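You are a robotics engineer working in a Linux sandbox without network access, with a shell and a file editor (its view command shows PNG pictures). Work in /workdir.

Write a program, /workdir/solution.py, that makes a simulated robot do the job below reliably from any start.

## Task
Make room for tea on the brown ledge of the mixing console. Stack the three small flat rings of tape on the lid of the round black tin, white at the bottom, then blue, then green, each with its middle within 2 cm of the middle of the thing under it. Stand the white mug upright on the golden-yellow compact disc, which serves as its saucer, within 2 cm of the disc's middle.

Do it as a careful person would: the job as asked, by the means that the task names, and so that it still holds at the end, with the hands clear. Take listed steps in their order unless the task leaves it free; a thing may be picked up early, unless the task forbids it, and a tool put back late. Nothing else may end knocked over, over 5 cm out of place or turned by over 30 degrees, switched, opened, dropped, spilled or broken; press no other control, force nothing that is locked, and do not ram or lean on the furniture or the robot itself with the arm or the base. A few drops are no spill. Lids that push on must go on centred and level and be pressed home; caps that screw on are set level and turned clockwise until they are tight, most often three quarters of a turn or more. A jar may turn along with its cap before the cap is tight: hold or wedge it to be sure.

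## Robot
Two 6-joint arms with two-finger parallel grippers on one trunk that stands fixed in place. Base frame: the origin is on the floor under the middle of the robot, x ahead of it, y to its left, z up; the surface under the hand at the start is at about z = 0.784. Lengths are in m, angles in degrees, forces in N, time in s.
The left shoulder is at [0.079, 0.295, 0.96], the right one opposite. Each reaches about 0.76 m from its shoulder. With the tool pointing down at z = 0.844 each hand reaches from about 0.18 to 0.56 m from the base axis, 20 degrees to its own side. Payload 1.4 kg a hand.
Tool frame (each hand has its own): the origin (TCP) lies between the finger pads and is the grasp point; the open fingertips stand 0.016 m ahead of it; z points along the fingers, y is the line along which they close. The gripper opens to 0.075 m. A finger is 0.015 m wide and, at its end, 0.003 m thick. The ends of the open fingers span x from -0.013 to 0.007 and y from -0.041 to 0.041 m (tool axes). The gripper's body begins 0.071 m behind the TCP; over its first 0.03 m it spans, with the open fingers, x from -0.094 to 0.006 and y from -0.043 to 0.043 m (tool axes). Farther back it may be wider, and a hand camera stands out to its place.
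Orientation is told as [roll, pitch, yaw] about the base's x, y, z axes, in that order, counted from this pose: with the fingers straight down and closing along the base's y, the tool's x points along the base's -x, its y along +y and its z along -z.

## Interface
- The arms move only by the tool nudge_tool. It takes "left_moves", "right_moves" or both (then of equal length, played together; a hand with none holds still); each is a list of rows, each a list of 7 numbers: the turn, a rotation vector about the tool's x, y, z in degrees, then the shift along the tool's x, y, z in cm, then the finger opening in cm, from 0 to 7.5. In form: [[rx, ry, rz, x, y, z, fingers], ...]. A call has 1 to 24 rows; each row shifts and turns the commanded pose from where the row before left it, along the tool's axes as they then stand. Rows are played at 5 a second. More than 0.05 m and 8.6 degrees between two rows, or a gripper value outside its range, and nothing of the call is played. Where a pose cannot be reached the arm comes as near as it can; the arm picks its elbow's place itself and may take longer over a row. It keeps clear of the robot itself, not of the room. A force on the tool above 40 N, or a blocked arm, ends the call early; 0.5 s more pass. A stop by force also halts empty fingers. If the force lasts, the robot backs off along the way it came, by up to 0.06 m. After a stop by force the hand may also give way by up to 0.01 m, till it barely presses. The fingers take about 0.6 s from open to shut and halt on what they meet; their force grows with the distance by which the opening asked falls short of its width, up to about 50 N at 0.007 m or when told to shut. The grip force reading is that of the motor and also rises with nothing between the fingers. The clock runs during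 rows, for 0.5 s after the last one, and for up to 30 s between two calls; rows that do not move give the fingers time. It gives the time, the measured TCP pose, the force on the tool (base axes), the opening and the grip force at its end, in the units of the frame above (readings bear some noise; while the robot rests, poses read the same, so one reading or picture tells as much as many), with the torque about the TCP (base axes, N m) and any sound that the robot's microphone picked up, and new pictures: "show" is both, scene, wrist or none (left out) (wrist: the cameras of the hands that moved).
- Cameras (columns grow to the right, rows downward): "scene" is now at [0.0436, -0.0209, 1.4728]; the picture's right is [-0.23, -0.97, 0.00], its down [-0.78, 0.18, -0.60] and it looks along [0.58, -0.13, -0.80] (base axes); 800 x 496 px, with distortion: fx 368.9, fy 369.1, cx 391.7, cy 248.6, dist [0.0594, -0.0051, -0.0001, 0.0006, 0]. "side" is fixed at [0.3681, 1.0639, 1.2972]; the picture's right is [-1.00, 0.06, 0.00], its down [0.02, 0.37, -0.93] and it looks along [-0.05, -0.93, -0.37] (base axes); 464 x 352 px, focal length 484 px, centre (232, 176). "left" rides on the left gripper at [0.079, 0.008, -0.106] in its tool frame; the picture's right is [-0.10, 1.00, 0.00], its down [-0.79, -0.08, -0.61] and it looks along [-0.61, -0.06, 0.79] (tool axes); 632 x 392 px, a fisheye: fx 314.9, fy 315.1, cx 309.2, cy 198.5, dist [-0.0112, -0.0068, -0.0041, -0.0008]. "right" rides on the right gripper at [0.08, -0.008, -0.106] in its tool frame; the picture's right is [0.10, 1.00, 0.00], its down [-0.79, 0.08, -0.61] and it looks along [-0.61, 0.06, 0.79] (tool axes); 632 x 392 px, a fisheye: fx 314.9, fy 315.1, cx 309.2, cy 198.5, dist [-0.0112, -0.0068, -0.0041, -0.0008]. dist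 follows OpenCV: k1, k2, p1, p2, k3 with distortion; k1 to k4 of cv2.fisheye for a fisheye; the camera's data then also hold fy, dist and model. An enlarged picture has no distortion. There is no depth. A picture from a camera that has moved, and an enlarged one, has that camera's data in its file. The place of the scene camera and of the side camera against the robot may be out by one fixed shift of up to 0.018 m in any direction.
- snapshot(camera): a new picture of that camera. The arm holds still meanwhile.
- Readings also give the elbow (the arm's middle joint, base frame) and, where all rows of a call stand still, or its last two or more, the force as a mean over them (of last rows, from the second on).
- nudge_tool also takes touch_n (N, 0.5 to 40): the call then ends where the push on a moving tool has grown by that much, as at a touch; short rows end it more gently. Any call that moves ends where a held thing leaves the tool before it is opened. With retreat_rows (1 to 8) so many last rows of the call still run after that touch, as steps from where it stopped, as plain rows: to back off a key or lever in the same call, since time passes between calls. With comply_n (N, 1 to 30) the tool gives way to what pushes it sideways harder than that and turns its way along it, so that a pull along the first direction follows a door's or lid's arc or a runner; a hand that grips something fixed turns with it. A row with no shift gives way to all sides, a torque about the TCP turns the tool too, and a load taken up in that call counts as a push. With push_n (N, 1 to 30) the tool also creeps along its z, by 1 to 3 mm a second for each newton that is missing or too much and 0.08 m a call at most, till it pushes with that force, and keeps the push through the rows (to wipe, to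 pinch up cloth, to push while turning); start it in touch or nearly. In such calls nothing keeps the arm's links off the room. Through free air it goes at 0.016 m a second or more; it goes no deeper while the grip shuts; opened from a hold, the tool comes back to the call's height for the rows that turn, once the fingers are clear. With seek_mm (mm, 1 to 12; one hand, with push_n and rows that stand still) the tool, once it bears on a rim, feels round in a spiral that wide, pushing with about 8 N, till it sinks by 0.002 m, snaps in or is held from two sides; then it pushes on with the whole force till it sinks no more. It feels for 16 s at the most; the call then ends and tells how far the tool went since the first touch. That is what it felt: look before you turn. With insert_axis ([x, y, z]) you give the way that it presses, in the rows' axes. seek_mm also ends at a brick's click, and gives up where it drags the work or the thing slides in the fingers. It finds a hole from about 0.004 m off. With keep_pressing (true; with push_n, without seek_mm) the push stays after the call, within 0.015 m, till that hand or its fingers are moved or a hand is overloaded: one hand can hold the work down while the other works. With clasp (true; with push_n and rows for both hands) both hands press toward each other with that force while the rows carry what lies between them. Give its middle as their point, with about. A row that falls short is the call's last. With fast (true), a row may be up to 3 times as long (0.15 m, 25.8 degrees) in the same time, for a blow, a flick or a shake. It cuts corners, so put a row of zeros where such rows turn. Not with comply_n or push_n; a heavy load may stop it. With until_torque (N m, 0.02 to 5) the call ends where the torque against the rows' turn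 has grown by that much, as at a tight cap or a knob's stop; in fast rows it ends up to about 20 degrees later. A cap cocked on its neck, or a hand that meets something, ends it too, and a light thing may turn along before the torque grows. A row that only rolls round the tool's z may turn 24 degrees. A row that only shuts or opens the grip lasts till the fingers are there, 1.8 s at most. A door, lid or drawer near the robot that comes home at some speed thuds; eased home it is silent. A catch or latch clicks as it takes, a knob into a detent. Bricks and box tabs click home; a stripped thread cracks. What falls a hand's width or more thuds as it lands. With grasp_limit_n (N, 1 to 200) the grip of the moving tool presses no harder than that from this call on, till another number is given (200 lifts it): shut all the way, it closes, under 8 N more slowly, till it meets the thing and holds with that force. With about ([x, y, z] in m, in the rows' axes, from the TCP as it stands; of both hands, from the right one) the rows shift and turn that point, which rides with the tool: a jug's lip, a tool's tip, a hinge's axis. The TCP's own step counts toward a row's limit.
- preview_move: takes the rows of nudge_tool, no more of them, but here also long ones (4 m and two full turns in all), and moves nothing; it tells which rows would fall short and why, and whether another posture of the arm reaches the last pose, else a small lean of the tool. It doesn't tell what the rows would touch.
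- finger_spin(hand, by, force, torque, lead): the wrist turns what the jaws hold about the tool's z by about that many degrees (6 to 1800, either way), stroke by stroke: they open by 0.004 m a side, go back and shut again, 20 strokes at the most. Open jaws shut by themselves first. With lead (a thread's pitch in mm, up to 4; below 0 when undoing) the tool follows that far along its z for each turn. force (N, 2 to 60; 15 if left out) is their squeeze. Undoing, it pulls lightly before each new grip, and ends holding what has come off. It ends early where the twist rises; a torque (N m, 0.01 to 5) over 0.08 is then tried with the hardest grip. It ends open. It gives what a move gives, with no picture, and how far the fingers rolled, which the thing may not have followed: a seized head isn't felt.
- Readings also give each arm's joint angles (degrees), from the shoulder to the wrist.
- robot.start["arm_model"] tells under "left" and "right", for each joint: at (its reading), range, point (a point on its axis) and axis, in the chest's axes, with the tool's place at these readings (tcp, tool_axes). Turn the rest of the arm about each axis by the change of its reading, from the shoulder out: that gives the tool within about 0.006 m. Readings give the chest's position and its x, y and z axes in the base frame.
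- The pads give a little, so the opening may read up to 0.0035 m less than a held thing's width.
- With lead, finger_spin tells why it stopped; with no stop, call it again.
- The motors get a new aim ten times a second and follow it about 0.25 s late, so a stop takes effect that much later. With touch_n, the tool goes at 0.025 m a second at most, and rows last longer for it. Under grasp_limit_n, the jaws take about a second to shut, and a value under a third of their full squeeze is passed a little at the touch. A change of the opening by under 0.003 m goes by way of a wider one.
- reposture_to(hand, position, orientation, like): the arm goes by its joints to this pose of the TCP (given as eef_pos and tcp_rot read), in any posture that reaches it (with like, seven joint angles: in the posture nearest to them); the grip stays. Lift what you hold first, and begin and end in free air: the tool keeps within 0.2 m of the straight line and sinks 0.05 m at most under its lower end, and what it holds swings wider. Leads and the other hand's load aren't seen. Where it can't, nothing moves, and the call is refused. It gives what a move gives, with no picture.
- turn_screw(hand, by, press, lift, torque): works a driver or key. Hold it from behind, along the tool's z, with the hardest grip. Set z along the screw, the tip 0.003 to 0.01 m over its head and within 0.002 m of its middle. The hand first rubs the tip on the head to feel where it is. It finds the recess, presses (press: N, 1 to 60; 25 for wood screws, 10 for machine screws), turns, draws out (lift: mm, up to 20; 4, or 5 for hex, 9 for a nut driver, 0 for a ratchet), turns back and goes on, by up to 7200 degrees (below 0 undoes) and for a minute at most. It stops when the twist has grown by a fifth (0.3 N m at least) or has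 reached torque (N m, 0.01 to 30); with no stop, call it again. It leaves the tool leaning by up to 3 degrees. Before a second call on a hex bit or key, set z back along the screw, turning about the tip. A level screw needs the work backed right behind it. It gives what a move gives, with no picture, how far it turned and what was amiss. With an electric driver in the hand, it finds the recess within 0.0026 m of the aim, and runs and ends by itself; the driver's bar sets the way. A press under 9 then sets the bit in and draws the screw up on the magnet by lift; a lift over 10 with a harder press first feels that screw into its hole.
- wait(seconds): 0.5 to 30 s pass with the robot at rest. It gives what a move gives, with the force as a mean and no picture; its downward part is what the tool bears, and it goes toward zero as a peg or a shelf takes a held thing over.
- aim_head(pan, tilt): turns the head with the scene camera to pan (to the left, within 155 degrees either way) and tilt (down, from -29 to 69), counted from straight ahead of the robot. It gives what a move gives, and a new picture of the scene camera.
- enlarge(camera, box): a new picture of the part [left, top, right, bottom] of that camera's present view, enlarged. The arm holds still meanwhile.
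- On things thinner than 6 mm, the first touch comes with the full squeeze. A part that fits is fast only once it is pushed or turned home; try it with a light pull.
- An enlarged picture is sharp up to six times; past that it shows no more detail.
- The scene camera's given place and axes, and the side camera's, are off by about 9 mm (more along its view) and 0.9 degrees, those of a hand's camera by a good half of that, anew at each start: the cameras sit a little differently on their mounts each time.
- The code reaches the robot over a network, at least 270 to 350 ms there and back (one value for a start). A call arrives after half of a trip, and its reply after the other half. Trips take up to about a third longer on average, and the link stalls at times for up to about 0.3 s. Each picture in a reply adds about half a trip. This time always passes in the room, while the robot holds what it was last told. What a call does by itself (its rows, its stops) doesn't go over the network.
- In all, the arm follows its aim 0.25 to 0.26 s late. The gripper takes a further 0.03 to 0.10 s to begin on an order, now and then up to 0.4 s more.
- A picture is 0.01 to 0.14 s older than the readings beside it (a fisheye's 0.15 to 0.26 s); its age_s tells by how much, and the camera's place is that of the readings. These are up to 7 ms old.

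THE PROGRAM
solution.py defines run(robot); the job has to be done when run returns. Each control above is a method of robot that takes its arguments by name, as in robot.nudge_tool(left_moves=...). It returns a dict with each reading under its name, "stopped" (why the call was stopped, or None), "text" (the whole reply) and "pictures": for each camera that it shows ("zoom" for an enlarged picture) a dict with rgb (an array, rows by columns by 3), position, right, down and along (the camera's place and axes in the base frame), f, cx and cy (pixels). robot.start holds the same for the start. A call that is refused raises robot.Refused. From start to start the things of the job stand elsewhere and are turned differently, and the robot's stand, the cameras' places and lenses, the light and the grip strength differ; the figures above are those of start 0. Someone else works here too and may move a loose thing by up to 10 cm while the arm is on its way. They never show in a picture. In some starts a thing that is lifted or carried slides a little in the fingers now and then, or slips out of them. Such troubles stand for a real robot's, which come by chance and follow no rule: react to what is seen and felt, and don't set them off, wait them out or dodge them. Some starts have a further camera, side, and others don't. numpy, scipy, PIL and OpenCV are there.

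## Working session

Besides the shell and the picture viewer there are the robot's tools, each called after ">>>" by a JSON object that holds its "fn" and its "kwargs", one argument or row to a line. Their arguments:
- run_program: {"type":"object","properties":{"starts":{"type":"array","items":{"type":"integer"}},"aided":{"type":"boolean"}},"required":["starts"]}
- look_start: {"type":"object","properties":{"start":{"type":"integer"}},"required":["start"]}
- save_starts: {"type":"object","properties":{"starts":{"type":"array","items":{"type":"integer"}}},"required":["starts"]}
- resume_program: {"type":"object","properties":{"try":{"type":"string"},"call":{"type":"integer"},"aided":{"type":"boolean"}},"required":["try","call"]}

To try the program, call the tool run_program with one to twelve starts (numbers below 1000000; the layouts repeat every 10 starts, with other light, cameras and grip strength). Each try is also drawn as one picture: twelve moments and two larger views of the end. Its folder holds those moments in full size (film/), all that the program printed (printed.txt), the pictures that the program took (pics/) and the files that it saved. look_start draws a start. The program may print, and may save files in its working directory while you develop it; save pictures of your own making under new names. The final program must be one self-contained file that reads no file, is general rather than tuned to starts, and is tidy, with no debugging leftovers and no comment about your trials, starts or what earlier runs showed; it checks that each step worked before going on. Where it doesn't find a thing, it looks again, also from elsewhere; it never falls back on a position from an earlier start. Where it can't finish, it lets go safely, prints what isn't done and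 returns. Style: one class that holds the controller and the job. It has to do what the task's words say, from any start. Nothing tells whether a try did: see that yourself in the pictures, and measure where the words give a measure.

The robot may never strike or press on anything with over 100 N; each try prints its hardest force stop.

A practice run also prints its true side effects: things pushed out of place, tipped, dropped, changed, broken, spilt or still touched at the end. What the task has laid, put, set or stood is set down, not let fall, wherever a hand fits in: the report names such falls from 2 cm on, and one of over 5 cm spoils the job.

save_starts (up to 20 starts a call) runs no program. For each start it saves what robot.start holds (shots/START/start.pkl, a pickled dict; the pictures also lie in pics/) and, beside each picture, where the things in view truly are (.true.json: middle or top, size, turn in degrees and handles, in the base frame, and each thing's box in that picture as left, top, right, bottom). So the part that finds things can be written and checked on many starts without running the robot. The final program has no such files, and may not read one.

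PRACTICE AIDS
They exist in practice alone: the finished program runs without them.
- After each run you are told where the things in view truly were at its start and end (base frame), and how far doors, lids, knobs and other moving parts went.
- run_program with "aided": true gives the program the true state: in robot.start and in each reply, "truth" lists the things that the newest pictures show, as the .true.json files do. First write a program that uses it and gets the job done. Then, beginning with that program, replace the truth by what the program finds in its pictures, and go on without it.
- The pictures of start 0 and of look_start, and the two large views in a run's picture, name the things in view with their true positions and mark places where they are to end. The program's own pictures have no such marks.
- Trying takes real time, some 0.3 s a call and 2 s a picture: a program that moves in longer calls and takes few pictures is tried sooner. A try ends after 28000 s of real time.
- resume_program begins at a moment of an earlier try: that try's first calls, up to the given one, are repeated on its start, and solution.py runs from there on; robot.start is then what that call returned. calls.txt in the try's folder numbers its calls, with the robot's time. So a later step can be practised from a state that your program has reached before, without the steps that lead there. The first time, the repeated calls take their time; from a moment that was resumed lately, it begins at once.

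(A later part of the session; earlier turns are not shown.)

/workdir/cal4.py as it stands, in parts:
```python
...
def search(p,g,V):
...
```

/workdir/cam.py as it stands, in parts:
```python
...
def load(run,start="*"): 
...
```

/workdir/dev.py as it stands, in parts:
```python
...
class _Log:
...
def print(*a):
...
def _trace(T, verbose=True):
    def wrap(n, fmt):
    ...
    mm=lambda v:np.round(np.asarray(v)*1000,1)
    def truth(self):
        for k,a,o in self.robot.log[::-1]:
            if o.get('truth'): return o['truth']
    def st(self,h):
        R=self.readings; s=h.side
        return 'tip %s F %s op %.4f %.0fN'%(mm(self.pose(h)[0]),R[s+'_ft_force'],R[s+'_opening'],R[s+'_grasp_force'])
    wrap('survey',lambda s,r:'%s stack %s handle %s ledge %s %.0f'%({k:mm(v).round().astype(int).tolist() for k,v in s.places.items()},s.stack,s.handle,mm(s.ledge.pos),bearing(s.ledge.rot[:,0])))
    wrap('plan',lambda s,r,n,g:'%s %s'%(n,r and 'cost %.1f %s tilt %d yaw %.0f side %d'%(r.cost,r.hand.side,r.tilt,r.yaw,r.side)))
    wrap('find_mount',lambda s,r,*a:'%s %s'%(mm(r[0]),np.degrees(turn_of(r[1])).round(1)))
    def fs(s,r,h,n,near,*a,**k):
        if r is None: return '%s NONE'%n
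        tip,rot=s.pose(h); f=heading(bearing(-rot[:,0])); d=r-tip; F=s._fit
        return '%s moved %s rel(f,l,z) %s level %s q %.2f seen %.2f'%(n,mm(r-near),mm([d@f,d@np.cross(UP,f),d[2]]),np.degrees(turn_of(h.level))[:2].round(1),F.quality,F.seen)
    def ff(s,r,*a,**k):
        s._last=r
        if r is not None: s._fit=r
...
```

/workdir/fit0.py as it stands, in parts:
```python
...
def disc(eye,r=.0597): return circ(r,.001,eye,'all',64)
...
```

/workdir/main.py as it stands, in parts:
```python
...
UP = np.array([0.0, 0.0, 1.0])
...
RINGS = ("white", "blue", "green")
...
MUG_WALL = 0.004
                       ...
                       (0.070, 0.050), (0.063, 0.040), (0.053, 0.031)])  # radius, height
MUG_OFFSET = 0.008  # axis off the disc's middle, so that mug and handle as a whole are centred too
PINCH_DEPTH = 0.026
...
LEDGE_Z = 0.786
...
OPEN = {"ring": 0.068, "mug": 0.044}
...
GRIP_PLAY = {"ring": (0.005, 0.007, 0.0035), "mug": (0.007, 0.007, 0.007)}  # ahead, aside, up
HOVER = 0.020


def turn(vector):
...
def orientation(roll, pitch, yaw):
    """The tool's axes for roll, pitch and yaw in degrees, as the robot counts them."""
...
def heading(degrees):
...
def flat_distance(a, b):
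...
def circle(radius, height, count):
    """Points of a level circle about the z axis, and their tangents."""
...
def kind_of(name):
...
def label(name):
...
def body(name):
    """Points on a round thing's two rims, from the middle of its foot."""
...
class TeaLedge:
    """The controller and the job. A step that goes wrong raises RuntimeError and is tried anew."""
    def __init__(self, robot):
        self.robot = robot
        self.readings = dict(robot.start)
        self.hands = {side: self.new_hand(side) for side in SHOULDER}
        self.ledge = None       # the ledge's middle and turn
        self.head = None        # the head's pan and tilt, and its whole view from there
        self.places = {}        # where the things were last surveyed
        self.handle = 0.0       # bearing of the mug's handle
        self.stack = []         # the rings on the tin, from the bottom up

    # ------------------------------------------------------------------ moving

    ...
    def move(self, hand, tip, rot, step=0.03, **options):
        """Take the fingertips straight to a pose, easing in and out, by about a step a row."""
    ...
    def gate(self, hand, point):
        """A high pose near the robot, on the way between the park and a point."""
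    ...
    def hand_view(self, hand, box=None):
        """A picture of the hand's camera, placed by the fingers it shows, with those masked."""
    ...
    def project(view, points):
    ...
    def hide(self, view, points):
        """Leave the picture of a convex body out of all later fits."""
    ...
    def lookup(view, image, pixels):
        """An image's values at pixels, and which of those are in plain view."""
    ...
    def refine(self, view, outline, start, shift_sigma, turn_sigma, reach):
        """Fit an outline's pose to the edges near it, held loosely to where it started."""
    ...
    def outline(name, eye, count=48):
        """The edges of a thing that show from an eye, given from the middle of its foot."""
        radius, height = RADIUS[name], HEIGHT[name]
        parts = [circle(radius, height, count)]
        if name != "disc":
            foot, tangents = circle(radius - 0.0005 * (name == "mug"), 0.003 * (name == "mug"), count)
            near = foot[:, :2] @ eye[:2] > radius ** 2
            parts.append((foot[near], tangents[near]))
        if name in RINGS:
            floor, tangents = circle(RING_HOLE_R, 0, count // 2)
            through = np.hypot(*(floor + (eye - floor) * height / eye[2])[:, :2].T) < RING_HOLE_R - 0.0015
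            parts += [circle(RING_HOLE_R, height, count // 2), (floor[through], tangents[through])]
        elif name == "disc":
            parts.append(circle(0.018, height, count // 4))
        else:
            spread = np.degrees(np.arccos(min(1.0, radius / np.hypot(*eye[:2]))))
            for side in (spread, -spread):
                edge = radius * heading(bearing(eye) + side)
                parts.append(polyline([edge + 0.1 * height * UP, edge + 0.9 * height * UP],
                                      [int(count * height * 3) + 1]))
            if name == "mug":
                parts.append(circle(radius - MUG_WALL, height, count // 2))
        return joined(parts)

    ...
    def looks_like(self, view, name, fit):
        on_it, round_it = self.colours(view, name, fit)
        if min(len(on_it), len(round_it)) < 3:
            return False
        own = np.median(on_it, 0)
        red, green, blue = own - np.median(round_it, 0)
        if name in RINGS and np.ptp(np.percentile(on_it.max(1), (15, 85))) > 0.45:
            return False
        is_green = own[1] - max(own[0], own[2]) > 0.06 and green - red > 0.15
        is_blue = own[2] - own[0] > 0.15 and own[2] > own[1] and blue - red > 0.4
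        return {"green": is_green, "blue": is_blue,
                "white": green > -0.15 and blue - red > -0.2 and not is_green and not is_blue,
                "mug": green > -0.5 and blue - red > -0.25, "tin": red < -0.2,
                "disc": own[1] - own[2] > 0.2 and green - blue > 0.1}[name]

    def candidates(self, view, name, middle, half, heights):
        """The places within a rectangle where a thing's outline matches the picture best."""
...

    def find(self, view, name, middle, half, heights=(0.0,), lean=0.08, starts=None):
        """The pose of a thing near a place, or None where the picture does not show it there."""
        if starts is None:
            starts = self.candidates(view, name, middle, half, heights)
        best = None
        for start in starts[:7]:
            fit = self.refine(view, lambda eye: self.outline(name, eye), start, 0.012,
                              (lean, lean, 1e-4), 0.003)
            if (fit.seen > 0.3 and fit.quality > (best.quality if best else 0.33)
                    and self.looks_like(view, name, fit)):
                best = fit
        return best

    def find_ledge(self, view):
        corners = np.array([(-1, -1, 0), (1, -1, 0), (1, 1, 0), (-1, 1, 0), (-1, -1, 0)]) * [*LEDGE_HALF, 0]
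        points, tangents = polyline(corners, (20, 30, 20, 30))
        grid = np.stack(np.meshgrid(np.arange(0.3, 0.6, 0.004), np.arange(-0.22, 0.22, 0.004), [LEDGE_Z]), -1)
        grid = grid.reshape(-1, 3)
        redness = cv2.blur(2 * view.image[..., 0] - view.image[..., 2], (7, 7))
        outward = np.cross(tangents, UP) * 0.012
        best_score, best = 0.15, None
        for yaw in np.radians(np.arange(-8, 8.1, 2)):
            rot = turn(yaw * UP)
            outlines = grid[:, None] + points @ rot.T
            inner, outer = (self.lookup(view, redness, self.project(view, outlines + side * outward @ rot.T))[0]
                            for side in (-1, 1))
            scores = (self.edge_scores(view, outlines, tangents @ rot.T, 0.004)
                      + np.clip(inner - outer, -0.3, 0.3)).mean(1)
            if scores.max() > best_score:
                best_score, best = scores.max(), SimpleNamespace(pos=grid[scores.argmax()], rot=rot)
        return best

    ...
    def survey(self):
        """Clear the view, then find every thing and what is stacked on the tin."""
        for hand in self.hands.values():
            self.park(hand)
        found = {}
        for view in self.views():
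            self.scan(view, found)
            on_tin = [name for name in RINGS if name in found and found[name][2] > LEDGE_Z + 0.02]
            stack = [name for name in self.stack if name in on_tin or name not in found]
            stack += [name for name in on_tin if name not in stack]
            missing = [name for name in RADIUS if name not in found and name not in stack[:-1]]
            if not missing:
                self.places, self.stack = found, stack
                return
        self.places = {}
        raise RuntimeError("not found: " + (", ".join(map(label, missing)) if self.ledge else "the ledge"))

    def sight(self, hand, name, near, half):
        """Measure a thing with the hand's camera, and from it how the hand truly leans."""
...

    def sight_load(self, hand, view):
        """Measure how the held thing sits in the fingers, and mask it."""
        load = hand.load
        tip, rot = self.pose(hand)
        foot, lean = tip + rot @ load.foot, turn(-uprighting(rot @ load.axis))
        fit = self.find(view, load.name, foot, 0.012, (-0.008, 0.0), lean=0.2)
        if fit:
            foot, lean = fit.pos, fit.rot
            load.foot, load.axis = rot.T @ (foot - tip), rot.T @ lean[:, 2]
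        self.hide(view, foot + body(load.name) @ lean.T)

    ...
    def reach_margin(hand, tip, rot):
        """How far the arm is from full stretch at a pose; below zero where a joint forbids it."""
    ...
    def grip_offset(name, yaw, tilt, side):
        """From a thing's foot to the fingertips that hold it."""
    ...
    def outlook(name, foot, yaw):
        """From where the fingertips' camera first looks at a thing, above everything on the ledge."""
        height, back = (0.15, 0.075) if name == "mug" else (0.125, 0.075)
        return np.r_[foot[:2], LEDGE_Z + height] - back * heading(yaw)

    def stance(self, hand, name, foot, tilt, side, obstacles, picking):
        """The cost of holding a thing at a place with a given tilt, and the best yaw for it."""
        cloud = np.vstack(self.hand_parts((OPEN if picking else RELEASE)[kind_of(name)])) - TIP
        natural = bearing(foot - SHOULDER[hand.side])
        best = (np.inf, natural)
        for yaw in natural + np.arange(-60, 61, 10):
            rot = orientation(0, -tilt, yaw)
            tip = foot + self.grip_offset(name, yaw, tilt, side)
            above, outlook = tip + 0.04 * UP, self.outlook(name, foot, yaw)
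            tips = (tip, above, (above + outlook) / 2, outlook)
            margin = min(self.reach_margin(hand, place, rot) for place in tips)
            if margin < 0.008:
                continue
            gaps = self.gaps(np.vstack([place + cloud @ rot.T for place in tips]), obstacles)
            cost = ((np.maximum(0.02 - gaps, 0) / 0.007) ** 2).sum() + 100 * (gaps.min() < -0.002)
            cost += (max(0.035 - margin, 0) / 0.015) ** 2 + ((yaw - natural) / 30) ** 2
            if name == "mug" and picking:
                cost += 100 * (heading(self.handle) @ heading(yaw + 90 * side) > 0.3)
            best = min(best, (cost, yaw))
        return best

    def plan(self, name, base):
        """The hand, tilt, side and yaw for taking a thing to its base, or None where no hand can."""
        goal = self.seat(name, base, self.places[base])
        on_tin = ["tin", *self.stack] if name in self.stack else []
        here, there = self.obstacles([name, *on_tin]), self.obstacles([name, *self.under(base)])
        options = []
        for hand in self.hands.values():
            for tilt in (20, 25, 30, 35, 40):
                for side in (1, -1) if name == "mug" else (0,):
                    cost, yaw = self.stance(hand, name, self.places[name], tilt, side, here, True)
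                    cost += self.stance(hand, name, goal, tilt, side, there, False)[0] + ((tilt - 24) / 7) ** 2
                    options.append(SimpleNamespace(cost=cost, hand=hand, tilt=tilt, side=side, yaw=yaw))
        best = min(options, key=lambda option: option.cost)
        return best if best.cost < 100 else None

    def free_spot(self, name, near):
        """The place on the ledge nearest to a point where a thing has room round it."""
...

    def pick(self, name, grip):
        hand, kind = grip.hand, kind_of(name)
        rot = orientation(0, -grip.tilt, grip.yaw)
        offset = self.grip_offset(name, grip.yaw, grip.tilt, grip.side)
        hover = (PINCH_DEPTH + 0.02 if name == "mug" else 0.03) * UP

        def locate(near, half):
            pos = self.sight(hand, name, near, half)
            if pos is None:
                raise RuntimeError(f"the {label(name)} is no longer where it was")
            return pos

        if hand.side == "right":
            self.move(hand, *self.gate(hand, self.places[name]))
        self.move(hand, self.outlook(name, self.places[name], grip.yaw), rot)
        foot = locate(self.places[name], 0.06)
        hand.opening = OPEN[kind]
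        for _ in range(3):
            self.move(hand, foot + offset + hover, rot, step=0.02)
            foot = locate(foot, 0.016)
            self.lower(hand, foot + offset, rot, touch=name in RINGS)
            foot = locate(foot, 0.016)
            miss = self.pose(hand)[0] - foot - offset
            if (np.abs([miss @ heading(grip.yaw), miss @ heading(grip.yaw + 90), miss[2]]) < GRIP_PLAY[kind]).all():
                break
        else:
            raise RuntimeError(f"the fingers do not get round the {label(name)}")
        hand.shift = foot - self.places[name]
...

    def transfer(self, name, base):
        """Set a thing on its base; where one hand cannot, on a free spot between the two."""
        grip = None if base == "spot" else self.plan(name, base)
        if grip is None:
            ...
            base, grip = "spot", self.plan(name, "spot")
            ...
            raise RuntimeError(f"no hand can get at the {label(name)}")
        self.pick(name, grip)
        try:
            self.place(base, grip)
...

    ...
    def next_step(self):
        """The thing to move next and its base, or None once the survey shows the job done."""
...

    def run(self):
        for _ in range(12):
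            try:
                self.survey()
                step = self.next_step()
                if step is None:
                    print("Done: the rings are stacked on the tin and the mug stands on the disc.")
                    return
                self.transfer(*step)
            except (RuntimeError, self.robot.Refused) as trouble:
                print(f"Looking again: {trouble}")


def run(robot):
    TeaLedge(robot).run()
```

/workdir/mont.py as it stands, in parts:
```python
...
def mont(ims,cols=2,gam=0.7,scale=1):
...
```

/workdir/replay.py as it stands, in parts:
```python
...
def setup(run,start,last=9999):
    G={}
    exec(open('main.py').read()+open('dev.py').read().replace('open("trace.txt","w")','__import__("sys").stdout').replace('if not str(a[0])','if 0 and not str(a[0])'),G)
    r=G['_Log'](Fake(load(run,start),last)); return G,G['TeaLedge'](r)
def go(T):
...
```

View /workdir/pics/m.png

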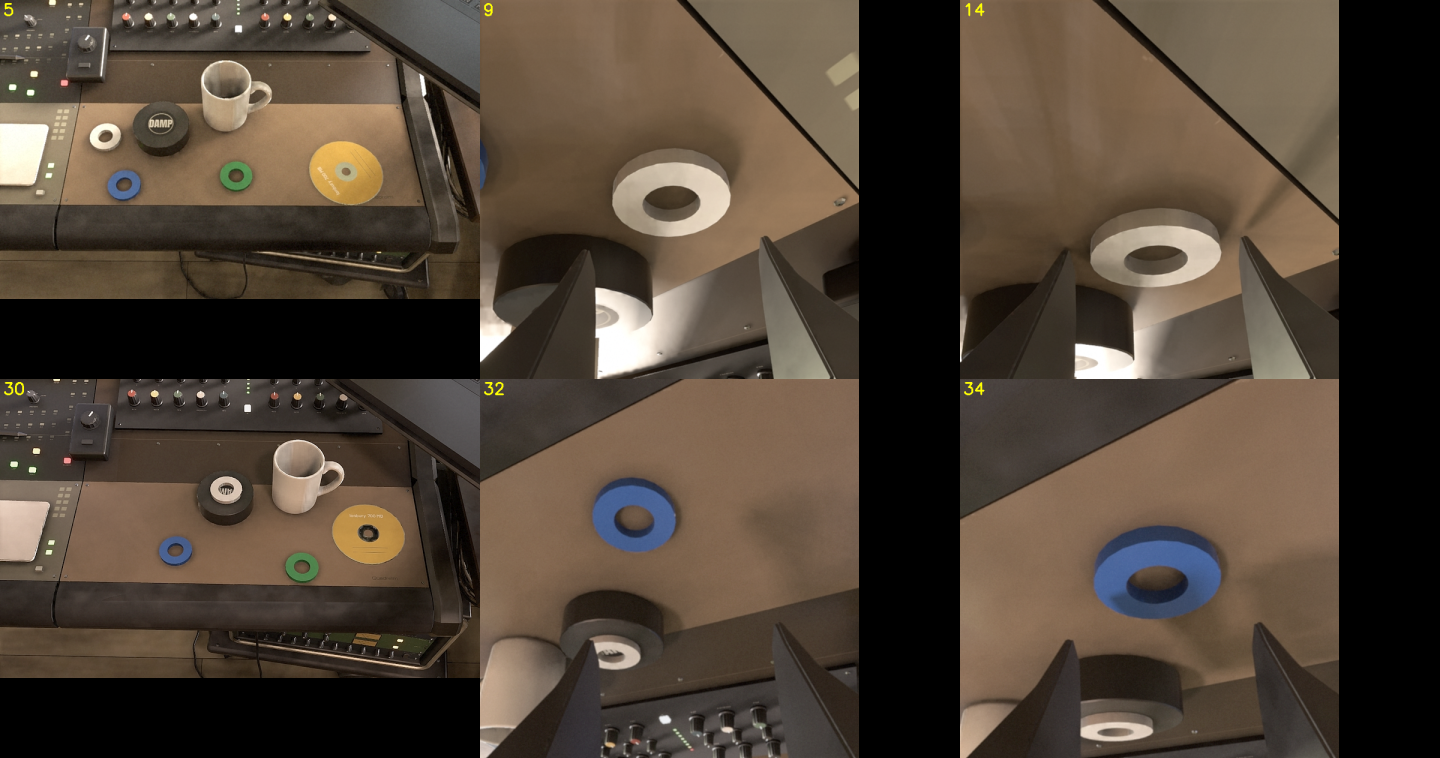

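```bash
cd /workdir && cat > stats.py <<'E'
import sys,glob,re,numpy as np
from collections import defaultdict
np.set_printoptions(precision=2,suppress=True,linewidth=200)
Q=defaultdict(list);Ld=defaultdict(list);Lo=[]
for pat in sys.argv[1:]:
  for f in sorted(glob.glob(f'runs/{pat}*/trace.txt')):
    cur=None
    for l in open(f):
        m=re.search(r' plan (\w+) cost',l)
        if m: cur=m[1]
        m=re.search(r'sight (\w+) moved \[(.*?)\].* q ([\d.]+) seen ([\d.]+)',l)
        if m: Q[m[1]].append((float(m[3]),float(m[4])))
        m=re.search(r'load \(f,l,z\) \[(.*?)\] lean\(f,l\) (\S+) (\S+) (.*) \(',l)
        if m:
            if m[4]=='None': print('load none',f,l[:12])
            else: Ld['mug' if cur=='mug' else 'ring'].append([*np.abs(np.array(m[1].split(),float)),float(m[2]),float(m[3]),float(m[4].split()[1])])
        m=re.search(r'lower err \[(.*?)\]',l)
        if m: Lo.append(np.array(m[1].split(),float))
for k,v in Q.items(): v=np.array(v); print(k,len(v),'q',np.percentile(v[:,0],(0,10,50)),'seen',np.percentile(v[:,1],(0,10,50)))
for k,v in Ld.items(): print(k,'f l z leanf leanl q\n',np.percentile(v,(0,10,50,90,100),axis=0))
print('lower err\n',np.percentile(Lo,(0,10,50,90,100),axis=0))
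E
python3 stats.py 006; grep -h "plan\|route" runs/006_start[14-9]/trace.txt | cut -d' ' -f3- | sed 's/(.*s)//' | paste - - | cut -c1-110 | head -30; grep -h -A14 "plan mug" runs/006_start6/trace.txt | cut -c1-150
```

```text
load none runs/006_start4/trace.txt #43 t96 sigh
load none runs/006_start4/trace.txt #45 t99 sigh
load none runs/006_start7/trace.txt #42 t91 sigh
load none runs/006_start7/trace.txt #44 t94 sigh
load none runs/006_start7/trace.txt #48 t100 sig
load none runs/006_start8/trace.txt #18 t44 sigh
load none runs/006_start8/trace.txt #20 t46 sigh
load none runs/006_start8/trace.txt #23 t52 sigh
load none runs/006_start8/trace.txt #42 t92 sigh
load none runs/006_start8/trace.txt #44 t95 sigh
load none runs/006_start8/trace.txt #48 t101 sig
load none runs/006_start8/trace.txt #73 t151 sig
white 48 q [0.71 0.78 0.81] seen [1. 1. 1.]
tin 66 q [0.42 0.57 0.63] seen [0.71 0.79 0.82]
blue 32 q [0.71 0.72 0.74] seen [1. 1. 1.]
green 21 q [0.67 0.7  0.72] seen [1. 1. 1.]
mug 21 q [0.44 0.51 0.57] seen [0.83 0.87 0.97]
disc 21 q [0.58 0.6  0.65] seen [0.33 0.4  0.48]
ring f l z leanf leanl q
 [[ 0.    0.    0.   -0.9  -0.5   0.54]
 [ 0.85  0.    0.03 -0.6  -0.3   0.68]
 [ 2.7   0.2   0.45 -0.1   0.    0.74]
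 [ 4.5   0.4   1.1   1.14  0.27  0.8 ]
 [ 6.3   0.5   1.8   2.    0.6   0.84]]
mug f l z leanf leanl q
 [[ 0.3  35.2  66.2  -0.2  -0.7   0.41]
 [ 0.7  36.   66.5   0.1  -0.6   0.54]
 [ 1.8  36.8  67.9   1.8  -0.2   0.65]
 [ 2.9  38.6  68.6   2.8   0.9   0.66]
 [ 3.2  39.1  69.    2.9   1.7   0.68]]
lower err
 [[-3.8  -3.4  -0.5 ]
 [-0.81 -1.    0.1 ]
 [ 0.35 -0.05  0.8 ]
 [ 2.1   0.9   1.7 ]
 [ 4.    1.9   2.3 ]]
plan white cost 0.5 left tilt 25 yaw -26 side 0 	route [[422.0, -90.0, 846.0]] 
plan blue cost 0.1 left tilt 25 yaw -42 side 0 	route [[419.0, -94.0, 856.0]] 
plan green cost 3.1 right tilt 25 yaw 2 side 0 	route [[430.0, -89.0, 848.0]] 
plan mug cost 0.5 right tilt 25 yaw 20 side 1 	route [[373.0, -269.0, 872.0]] 
plan white cost 2.3 left tilt 25 yaw -51 side 0 	route [[423.0, 31.0, 837.0]] 
plan blue cost 0.0 left tilt 25 yaw -27 side 0 	route [[424.0, 28.0, 846.0]] 
plan green cost 0.6 right tilt 25 yaw 30 side 0 	route [[415.0, 45.0, 863.0]] 
plan mug cost 0.1 right tilt 25 yaw 29 side 1 	route [[365.0, -203.0, 884.0]] 
plan white cost 0.0 left tilt 25 yaw -21 side 0 	route [[426.0, -7.0, 838.0]] 
plan blue cost 0.5 left tilt 25 yaw -12 side 0 	route [[427.0, -7.0, 845.0]] 
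plan green cost 0.5 left tilt 25 yaw -32 side 0 	route [[430.0, -11.0, 856.0]] 
plan mug cost 0.0 right tilt 25 yaw 17 side 1 	route [[426.0, -188.0, 881.0]] 
plan white cost 0.1 left tilt 25 yaw -6 side 0 	route [[455.0, 93.0, 840.0]] 
plan blue cost 0.0 left tilt 25 yaw -17 side 0 	route [[450.0, 94.0, 848.0]] 
plan green cost 5.1 left tilt 30 yaw -88 side 0 	route [[457.0, 86.0, 855.0]] 
plan mug cost 0.0 right tilt 25 yaw 44 side 1 	route [[409.0, -118.0, 871.0]] 
plan white cost 0.7 left tilt 30 yaw -12 side 0 	route [[502.0, -26.0, 846.0]] 
plan blue cost 0.8 left tilt 30 yaw -25 side 0 	route [[501.0, -28.0, 854.0]] 
plan green cost 5.4 right tilt 25 yaw 13 side 0 	route [[505.0, -14.0, 855.0]] 
plan mug cost 0.1 right tilt 25 yaw 29 side 1 	route [[426.0, -199.0, 878.0]] 
plan white cost 0.1 left tilt 25 yaw -5 side 0 	route [[504.0, 91.0, 845.0]] 
plan blue cost 0.0 left tilt 25 yaw -12 side 0 	route [[506.0, 90.0, 852.0]] 
plan green cost 0.0 left tilt 25 yaw -33 side 0 	route [[504.0, 85.0, 860.0]] 
plan mug cost 0.0 right tilt 25 yaw 27 side 1 	route [[402.0, -173.0, 874.0]] 
plan white cost 3.2 left tilt 25 yaw -58 side 0 	route [[530.0, 85.0, 836.0]] 
plan blue cost 1.3 left tilt 25 yaw -5 side 0 	route [[539.0, 94.0, 844.0]] 
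plan green cost 10.4 left tilt 35 yaw -62 side 0 	route [[534.0, 92.0, 850.0]] 
plan mug cost 0.0 right tilt 25 yaw 35 side 1 	route [[462.0, -131.0, 885.0]] 
#81 t163 plan mug cost 0.0 right tilt 25 yaw 44 side 1 (1.1s)
#84 t174 find_mount [-13.3   3.8  12.6] [ 0.1 -0.1 -0. ] (0.5s)
#84 t174 sight mug moved [ -4.5 -40.5  -5.5] rel(f,l,z) [  42.1  -27.3 -159.5] level [ 1.5 -1.1] q 0.62 seen 1.00 (1.0s)
#86 t177 sight mug moved [3.5 5.3 1.3] rel(f,l,z) [  11.4  -34.  -113.8] level [ 3. -3.] q 0.55 seen 0.97 (0.1s)
#89 t183 lower err [-0.1  0.9  0.3] tip [308.8 -38.6 851.1] F [0.2, -0.3, 1.1] op 0.0441 0N (0.0s)
#90 t183 sight mug moved [-1.9 -0.6  0.6] rel(f,l,z) [  0.2 -36.9 -68.7] level [ 3.1 -2.6] q 0.55 seen 0.88 (0.2s)
#91 t186 set_fingers tip [308.7 -37.5 850.1] F [0.3, -1.9, 2.1] op 0.0059 52N (0.0s)
#91 t186 route [[409.0, -118.0, 871.0]] (0.3s)
#92 t188 rise tip [302.  -44.8 859.3] F [-1.0, -0.8, -5.3] op 0.0059 52N (0.0s)
#94 t191 sight_load      load (f,l,z) [  2.2 -37.2 -67.6] lean(f,l) 0.3 0.2 q 0.56 seen 0.75 (0.2s)
#94 t191 sight disc moved [ 0.7 -2.4 -1.1] rel(f,l,z) [  3.8 -49.6 -82.6] level [ 1.4 -2.5] q 0.69 seen 0.52 (0.4s)
#96 t193 sight_load      load (f,l,z) [  3.1 -36.3 -68. ] lean(f,l) 2.8 -0.3 q 0.41 seen 0.72 (0.1s)
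#96 t193 sight disc moved [-0.5  0.3  0.2] rel(f,l,z) [  5.6 -45.3 -81.5] level [ 1.1 -2.5] q 0.66 seen 0.53 (0.3s)
#99 t199 lower err [-0.6  0.6  0.6] tip [ 403.2 -123.7  850.8] F [-0.4, 1.1, 1.2] op 0.0059 52N (0.0s)
#100 t199 sight_load      load (f,l,z) [  2.1 -36.8 -67.3] lean(f,l) 0.2 -0.2 q 0.56 seen 0.74 (0.2s)
```

```bash
cd /workdir && cat > ov.py <<'E'
"""ov.py run start cols scale idx...: draw the accepted fits on the pictures"""
import sys,numpy as np,cv2
from replay import *
from mont import mont
run,start,cols,scale=int(sys.argv[1]),sys.argv[2],int(sys.argv[3]),float(sys.argv[4]); idx=list(map(int,sys.argv[5:]))
G,T=setup(run,start,max(idx)); C=G['TeaLedge']; G['print']=lambda *a:None
ofind=C.find; ims={}
def find(s,view,name,*a,**k):
    f=ofind(s,view,name,*a,**k); i=s.robot.r.i
    if i in idx:
        if i not in ims:
            im=np.clip(np.exp(view.image)-15,0,255).astype(np.uint8)[...,::-1].copy(); ims[i]=im
            cv2.drawContours(im,cv2.findContours(1-view.free,cv2.RETR_LIST,cv2.CHAIN_APPROX_SIMPLE)[0],-1,(255,0,255),1)
            cv2.putText(im,str(i),(5,25),0,0.9,(0,255,255),2)
        if f:
            P=s.outline(name,f.rot.T@(view.pos-f.pos),72)[0]@f.rot.T+f.pos
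            for u in s.project(view,P): cv2.circle(ims[i],(int(round(u[0]*8)),int(round(u[1]*8))),10,(0,0,255) if name!='disc' else (0,255,0),-1,cv2.LINE_AA,3)
    return f
C.find=find
go(T)
cv2.imwrite('pics/m.png',mont([ims[i] for i in idx if i in ims],cols,gam=0.8,scale=scale))
E
python3 ov.py 6 6 3 0.85 84 86 90 94 96 100
```

```text
end
```

View /workdir/pics/m.png

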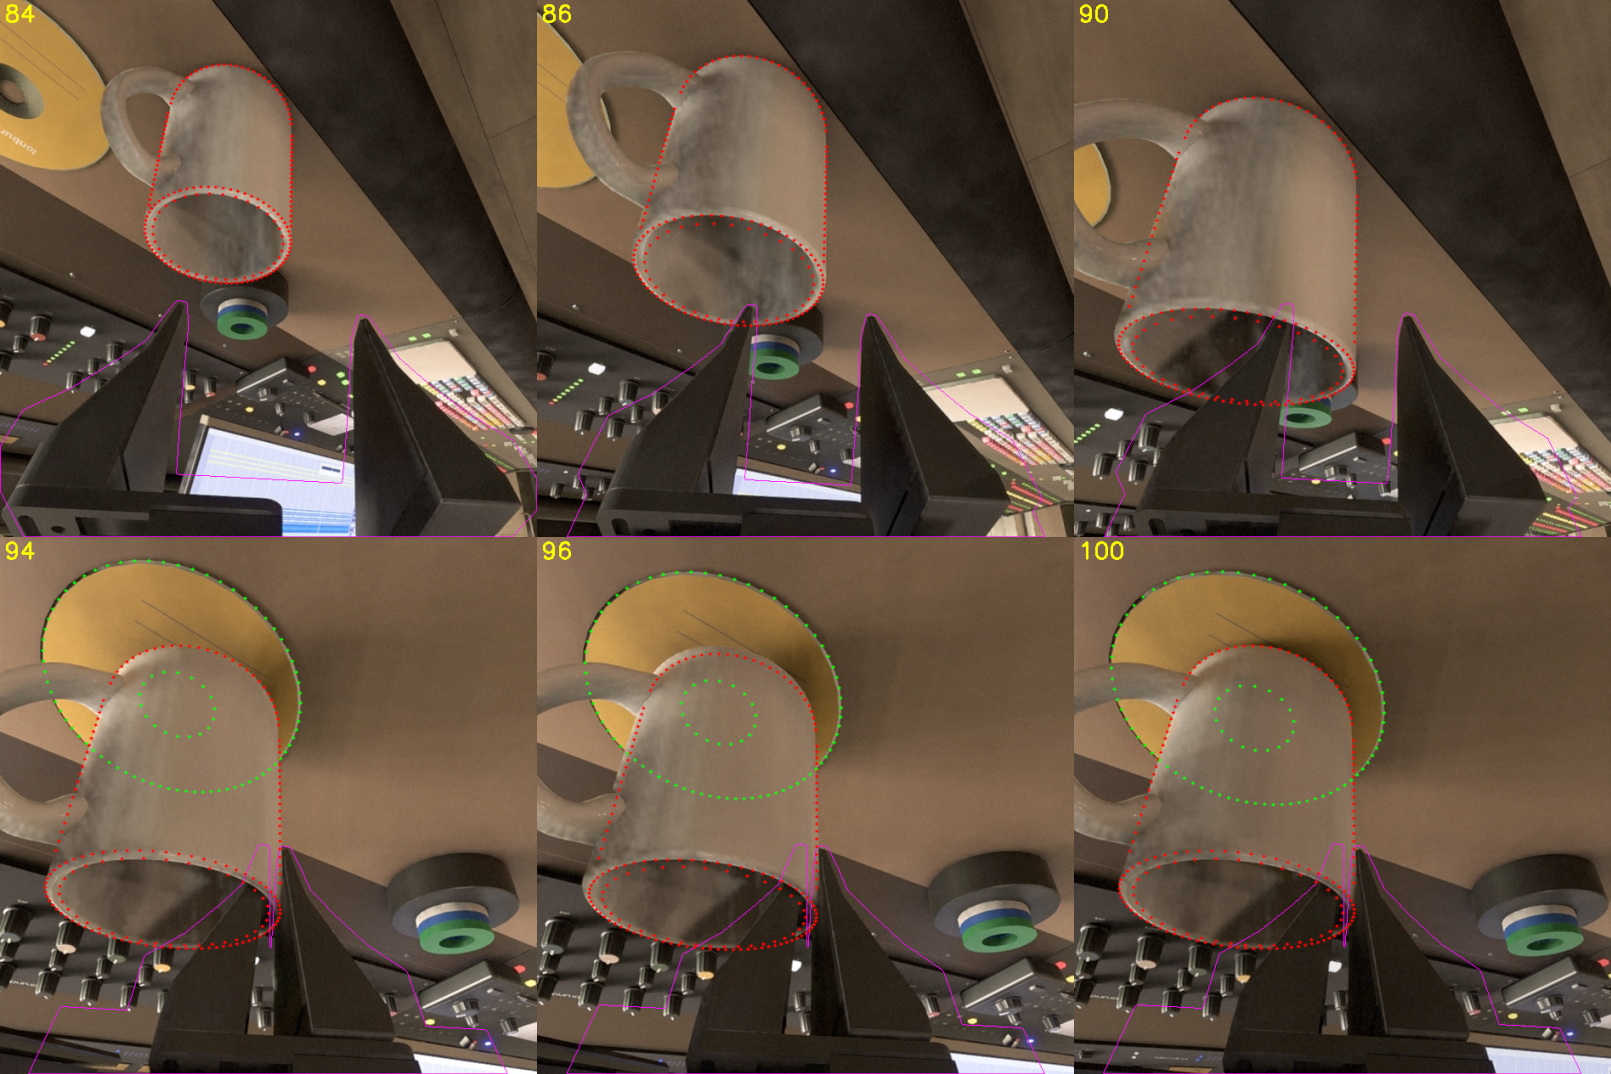

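```bash
cd /workdir && cp main.py main_v2.py && cat > ed.py <<'E'
s=open('main.py').read()
def rep(a,b,n=1):
    global s
    assert s.count(a)>=1,a
    s=s.replace(a,b,n)
def between(a,b,new):
    global s
    i=s.index(a); j=s.index(b,i)
    s=s[:i]+new+s[j:]
def save(): open('main.py','w').write(s)
E
python3 - <<'E'
from ed import *
rep('''        parts = [circle(radius, height, count)]
        if name != "disc":
''','''        rim, tangents = circle(radius, height, count)
        if name == "mug":  # the near lip stands out against the inside only
            rim[rim[:, :2] @ eye[:2] > radius ** 2, :2] *= 1 - MUG_WALL / radius
        parts = [(rim, tangents)]
        if name != "disc":
''')
rep('''            if name == "mug":
                parts.append(circle(radius - MUG_WALL, height, count // 2))
''','')
rep('''        if name in RINGS and np.ptp(np.percentile(on_it.max(1), (15, 85))) > 0.45:
            return False
''','''        if name in RINGS and fit.quality < 0.6 and np.ptp(np.percentile(on_it.max(1), (15, 85))) > 0.45:
            return False
''')
between('    def find(self','    def find_ledge','''    def find(self, view, name, middle, half, heights=(0.0,), lean=0.08, starts=None):
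        """The pose of a thing near a place, or None where the picture does not show it there.

        Close by the place, a very clear outline counts even where glare hides the colour.
        """
        if starts is None:
            starts = self.candidates(view, name, middle, half, heights)
        best_score, best = 0.33, None
        for start in starts[:7]:
            fit = self.refine(view, lambda eye: self.outline(name, eye), start, 0.012,
                              (lean, lean, 1e-4), 0.003)
            score = fit.quality * (fit.seen > 0.25)
            if not self.looks_like(view, name, fit):
                score -= 0.2 if np.max(half) < 0.02 else 1
            if score > best_score:
                best_score, best = score, fit
        return best

''')
rep('''        self.stack = []         # the rings on the tin, from the bottom up
''','''        self.stack = []         # the rings on the tin, from the bottom up
        self.doubted = {}       # surveyed places that a hand's camera did not bear out
''')
rep('''    def sight_load(self''','''    def as_surveyed(self, hand, name):
        """Whether the hand's camera shows the large things round a thing where they were surveyed."""
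        view = self.hand_view(hand)
        shown = []
        for other in ("mug", "tin", "disc"):
            pos = self.places[other] + hand.shift
            seen = self.lookup(view, view.free, self.project(view, pos + body(other)))[1].mean()
            if other != name and seen > 0.5 and flat_distance(self.places[other], self.places[name]) < 0.25:
                shown.append(self.find(view, other, pos, 0.012) is not None)
            if other != "disc":
                self.hide(view, pos + body(other))
        return any(shown) and all(shown)

    def sight_load(self''')
rep('''            margin = min(self.reach_margin(hand, place, rot) for place in tips)
''','''            margin = min(self.reach_margin(hand, place + hand.shift, rot) for place in tips)
''')
rep('''    def plan(self, name, base):
        """The hand, tilt, side and yaw for taking a thing to its base, or None where no hand can."""
''','''    def plan(self, name, base, hands=None):
        """The hand, tilt, side and yaw for taking a thing to its base, or None where no hand can."""
''')
rep('''        for hand in self.hands.values():
            for tilt in (20''','''        for hand in hands or self.hands.values():
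            for tilt in (20''')
between('    def pick(self','        hand.opening = OPEN[kind]','''    def locate(self, hand, name, near, half):
        pos = self.sight(hand, name, near, half)
        if pos is None:
            raise RuntimeError(f"the {label(name)} is no longer where it was")
        return pos

    def approach(self, name, base, grip):
        """Look at a thing from above, tie the survey to the hand's readings, and plan anew with that."""
        hand, place = grip.hand, self.places[name]
        if hand.side == "right":
            self.move(hand, *self.gate(hand, place))
        self.move(hand, self.outlook(name, place + hand.shift, grip.yaw), orientation(0, -grip.tilt, grip.yaw))
        before = hand.shift
        hand.shift = self.locate(hand, name, place + before, 0.07) - place
        asked = name in self.doubted and flat_distance(self.doubted[name], place) < 0.01
        if not asked and not self.as_surveyed(hand, name):
            hand.shift, self.doubted[name] = before, place
            raise RuntimeError(f"things round the {label(name)} may have been moved")
        for other in self.hands.values():
            if other.mount is None:
                other.shift = hand.shift
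        better = self.plan(name, base, [hand])
        if better is None:
            raise RuntimeError(f"the {label(name)} is beyond the {hand.side} hand")
        if abs(better.yaw - grip.yaw) > 15 or flat_distance(before, hand.shift) > 0.02:
            self.move(hand, self.outlook(name, place + hand.shift, better.yaw),
                      orientation(0, -better.tilt, better.yaw))
        return better

    def pick(self, name, grip):
        hand, kind = grip.hand, kind_of(name)
        rot = orientation(0, -grip.tilt, grip.yaw)
        offset = self.grip_offset(name, grip.yaw, grip.tilt, grip.side)
        hover = (PINCH_DEPTH + 0.02 if name == "mug" else 0.03) * UP
        foot = self.places[name] + hand.shift
''')
rep("foot = locate(foot, 0.016)","foot = self.locate(hand, name, foot, 0.016)",2)
rep('''        self.pick(name, grip)
        try:''','''        grip = self.approach(name, base, grip)
        self.pick(name, grip)
        try:''')
rep("height, back = (0.15, 0.075) if name == \"mug\" else (0.125, 0.075)\n        return np.r_[foot[:2], LEDGE_Z + height] - back * heading(yaw)",
    "return np.r_[foot[:2], LEDGE_Z + (0.15 if name == \"mug\" else 0.13)] - 0.075 * heading(yaw)")
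rep("MUG_OFFSET = 0.008 ","MUG_OFFSET = 0.009 ")
between('    def run(self)','def run(robot)','''    def run(self):
        undone = "the things were not all found"
        for attempts_left in range(ATTEMPTS, -1, -1):
            try:
                self.survey()
                step = self.next_step()
                if step is None:
                    print("Done: the rings are stacked on the tin and the mug stands on the disc.")
                    return
                undone = "the mug does not stand on the disc"
                if step[0] in RINGS:
                    undone = f"the stack of rings is unfinished at the {label(step[0])}, and {undone}"
                if attempts_left:
                    self.transfer(*step)
            except (RuntimeError, self.robot.Refused) as trouble:
                print(f"Trouble: {trouble}.")
        print(f"Not done: {undone}.")


''')
rep("HOVER = 0.020\n","HOVER = 0.020\nATTEMPTS = 16\n")
save()
d=open('dev.py').read()
d=d.replace("wrap('plan',lambda s,r,n,g:","wrap('as_surveyed',lambda s,r,*a:str(r))\n    wrap('plan',lambda s,r,n,*g:")
open('dev.py','w').write(d)
E
cat > t_plan.py <<'E'
"""how often is a ring that was moved up to 10 cm still graspable?"""
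import main,pickle,sys,glob,numpy as np
from types import SimpleNamespace as NS
from multiprocessing import Pool
from cam import load
LAY={0:((439,11),(471,234),(475,130),(366,209),(405,31),(513,-13),(407,-187)),
1:((389,-89),(395,127),(424,-79),(349,31),(317,-94),(433,-198),(390,-309)),
2:((439,-39),(465,193),(475,97),(373,151),(390,-28),(515,-29),(401,-208)),
3:((489,11),(542,182),(547,48),(447,124),(420,-77),(562,-87),(490,-189)),
4:((389,-39),(424,228),(427,30),(355,141),(333,23),(420,-118),(379,-263)),
5:((439,-39),(489,135),(428,-11),(371,109),(398,-129),(521,-182),(440,-241)),
6:((389,11),(461,235),(455,95),(327,191),(332,52),(329,-75),(421,-155)),
7:((439,-39),(445,202),(505,-18),(421,108),(368,2),(394,-126),(440,-249)),
8:((439,11),(497,261),(504,95),(420,222),(390,89),(447,-113),(406,-216)),
9:((489,-39),(525,224),(532,90),(411,189),(427,54),(430,-52),(470,-183))}
st=pickle.load(open('shots/0/start.pkl','rb'))
def make(l):
    T=main.TeaLedge(NS(start=st)); P=[np.r_[np.array(p)/1000,.786] for p in LAY[l]]
    T.ledge=NS(pos=P[0],rot=np.eye(3)); T.places=dict(zip(('white','tin','blue','green','mug','disc'),P[1:])); T.places['mug'][1]+=.019; T.handle=-90.
    return T
def one(a):
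    l,name,seed=a; rng=np.random.default_rng(seed); T=make(l)
    mv=name
    if name=='tin': name=main.RINGS[seed%3]
    if name=='disc': name='mug'
    k=main.RINGS.index(name) if name in main.RINGS else 3
    T.stack=list(main.RINGS[:k])
    for r in T.stack: del T.places[r]
    for _ in range(500):
        p=T.places[mv]+rng.uniform(.04,.1)*main.heading(rng.uniform(0,360)); d=p-T.ledge.pos; R=main.RADIUS
        if abs(d[0])<.1-R[mv]*.8 and abs(d[1])<.2885-R[mv] and all(main.flat_distance(p,q)>R[mv]+R[o]+.01 for o,q in T.places.items() if o!=mv) and (mv=='mug' or main.flat_distance(p,T.places['mug']+[0,-.06,0])>R[mv]+.025): break
    else: return None
    T.places[mv]=p
    if k: T.places[T.stack[-1]]=T.places['tin']+[0,0,.03+.007*(k-1)]
    g=T.plan(name,'disc' if name=='mug' else 'tin')
    return l,mv,name,(p*1000).round()[:2],g.cost if g else 999
if __name__=='__main__':
    jobs=[(l,n,l*1000+i*10+j) for l in range(10) for j,n in enumerate(('white','blue','green','mug','tin','disc')) for i in range(int(sys.argv[1]))]
    res=[r for r in Pool().map(one,jobs) if r]
    for n in ('white','blue','green','mug','tin','disc'):
        c=np.array([r[4] for r in res if r[1]==n]); print(n,len(c),'none',(c>100).sum(),'>8:',((c>8)&(c<100)).sum())
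    for r in res:
        if r[4]>100: print(r)
E
nproc; export OMP_NUM_THREADS=1; time python3 t_plan.py 8; cat main.py dev.py > solution.py
```

```text
2
white 80 none 0 >8: 0
blue 80 none 0 >8: 0
green 80 none 1 >8: 4
mug 80 none 0 >8: 0
tin 80 none 0 >8: 4
disc 72 none 0 >8: 2
(9, 'green', 'green', array([490.,  14.]), 999)
real	3m14.839s
user	6m14.423s
sys	0m0.242s
```

```bash
cd /workdir && python3 - <<'E'
from ed import *
between('    def transfer(self','        grip = self.approach','''    def choose(self, name, base):
        """The thing, base and grip for a step; where no hand can do it, for one that prepares it."""
        grip = None if base == "spot" else self.plan(name, base)
        if grip:
            return name, base, grip
        halfway = (self.places[name] + self.places.get(base, self.places[name])) / 2
        for thing, near in ((name, halfway), ("mug", self.places["disc"])):
            self.places["spot"] = self.free_spot(thing, near)
            grip = self.plan(thing, "spot")
            if grip and flat_distance(self.places[thing], self.places["spot"]) > 0.02:
                return thing, "spot", grip
        raise RuntimeError(f"no hand can get at the {label(name)}")

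    def transfer(self, name, base, grip):
''')
rep("self.transfer(*step)","self.transfer(*self.choose(*step))")
save()
E
cat main.py dev.py > solution.py; python3 -c "
from t_plan import *
T=make(9);T.stack=['white','blue'];del T.places['white'];T.places['blue']=T.places['tin']+[0,0,.037];T.places['green']=np.array([.49,.014,.786]);r=T.choose('green','tin');print(r[:2],r[2].cost,T.places['spot'])"
```

```text
('mug', 'spot') 0.022086891365447413 [ 0.539 -0.079  0.786]
```

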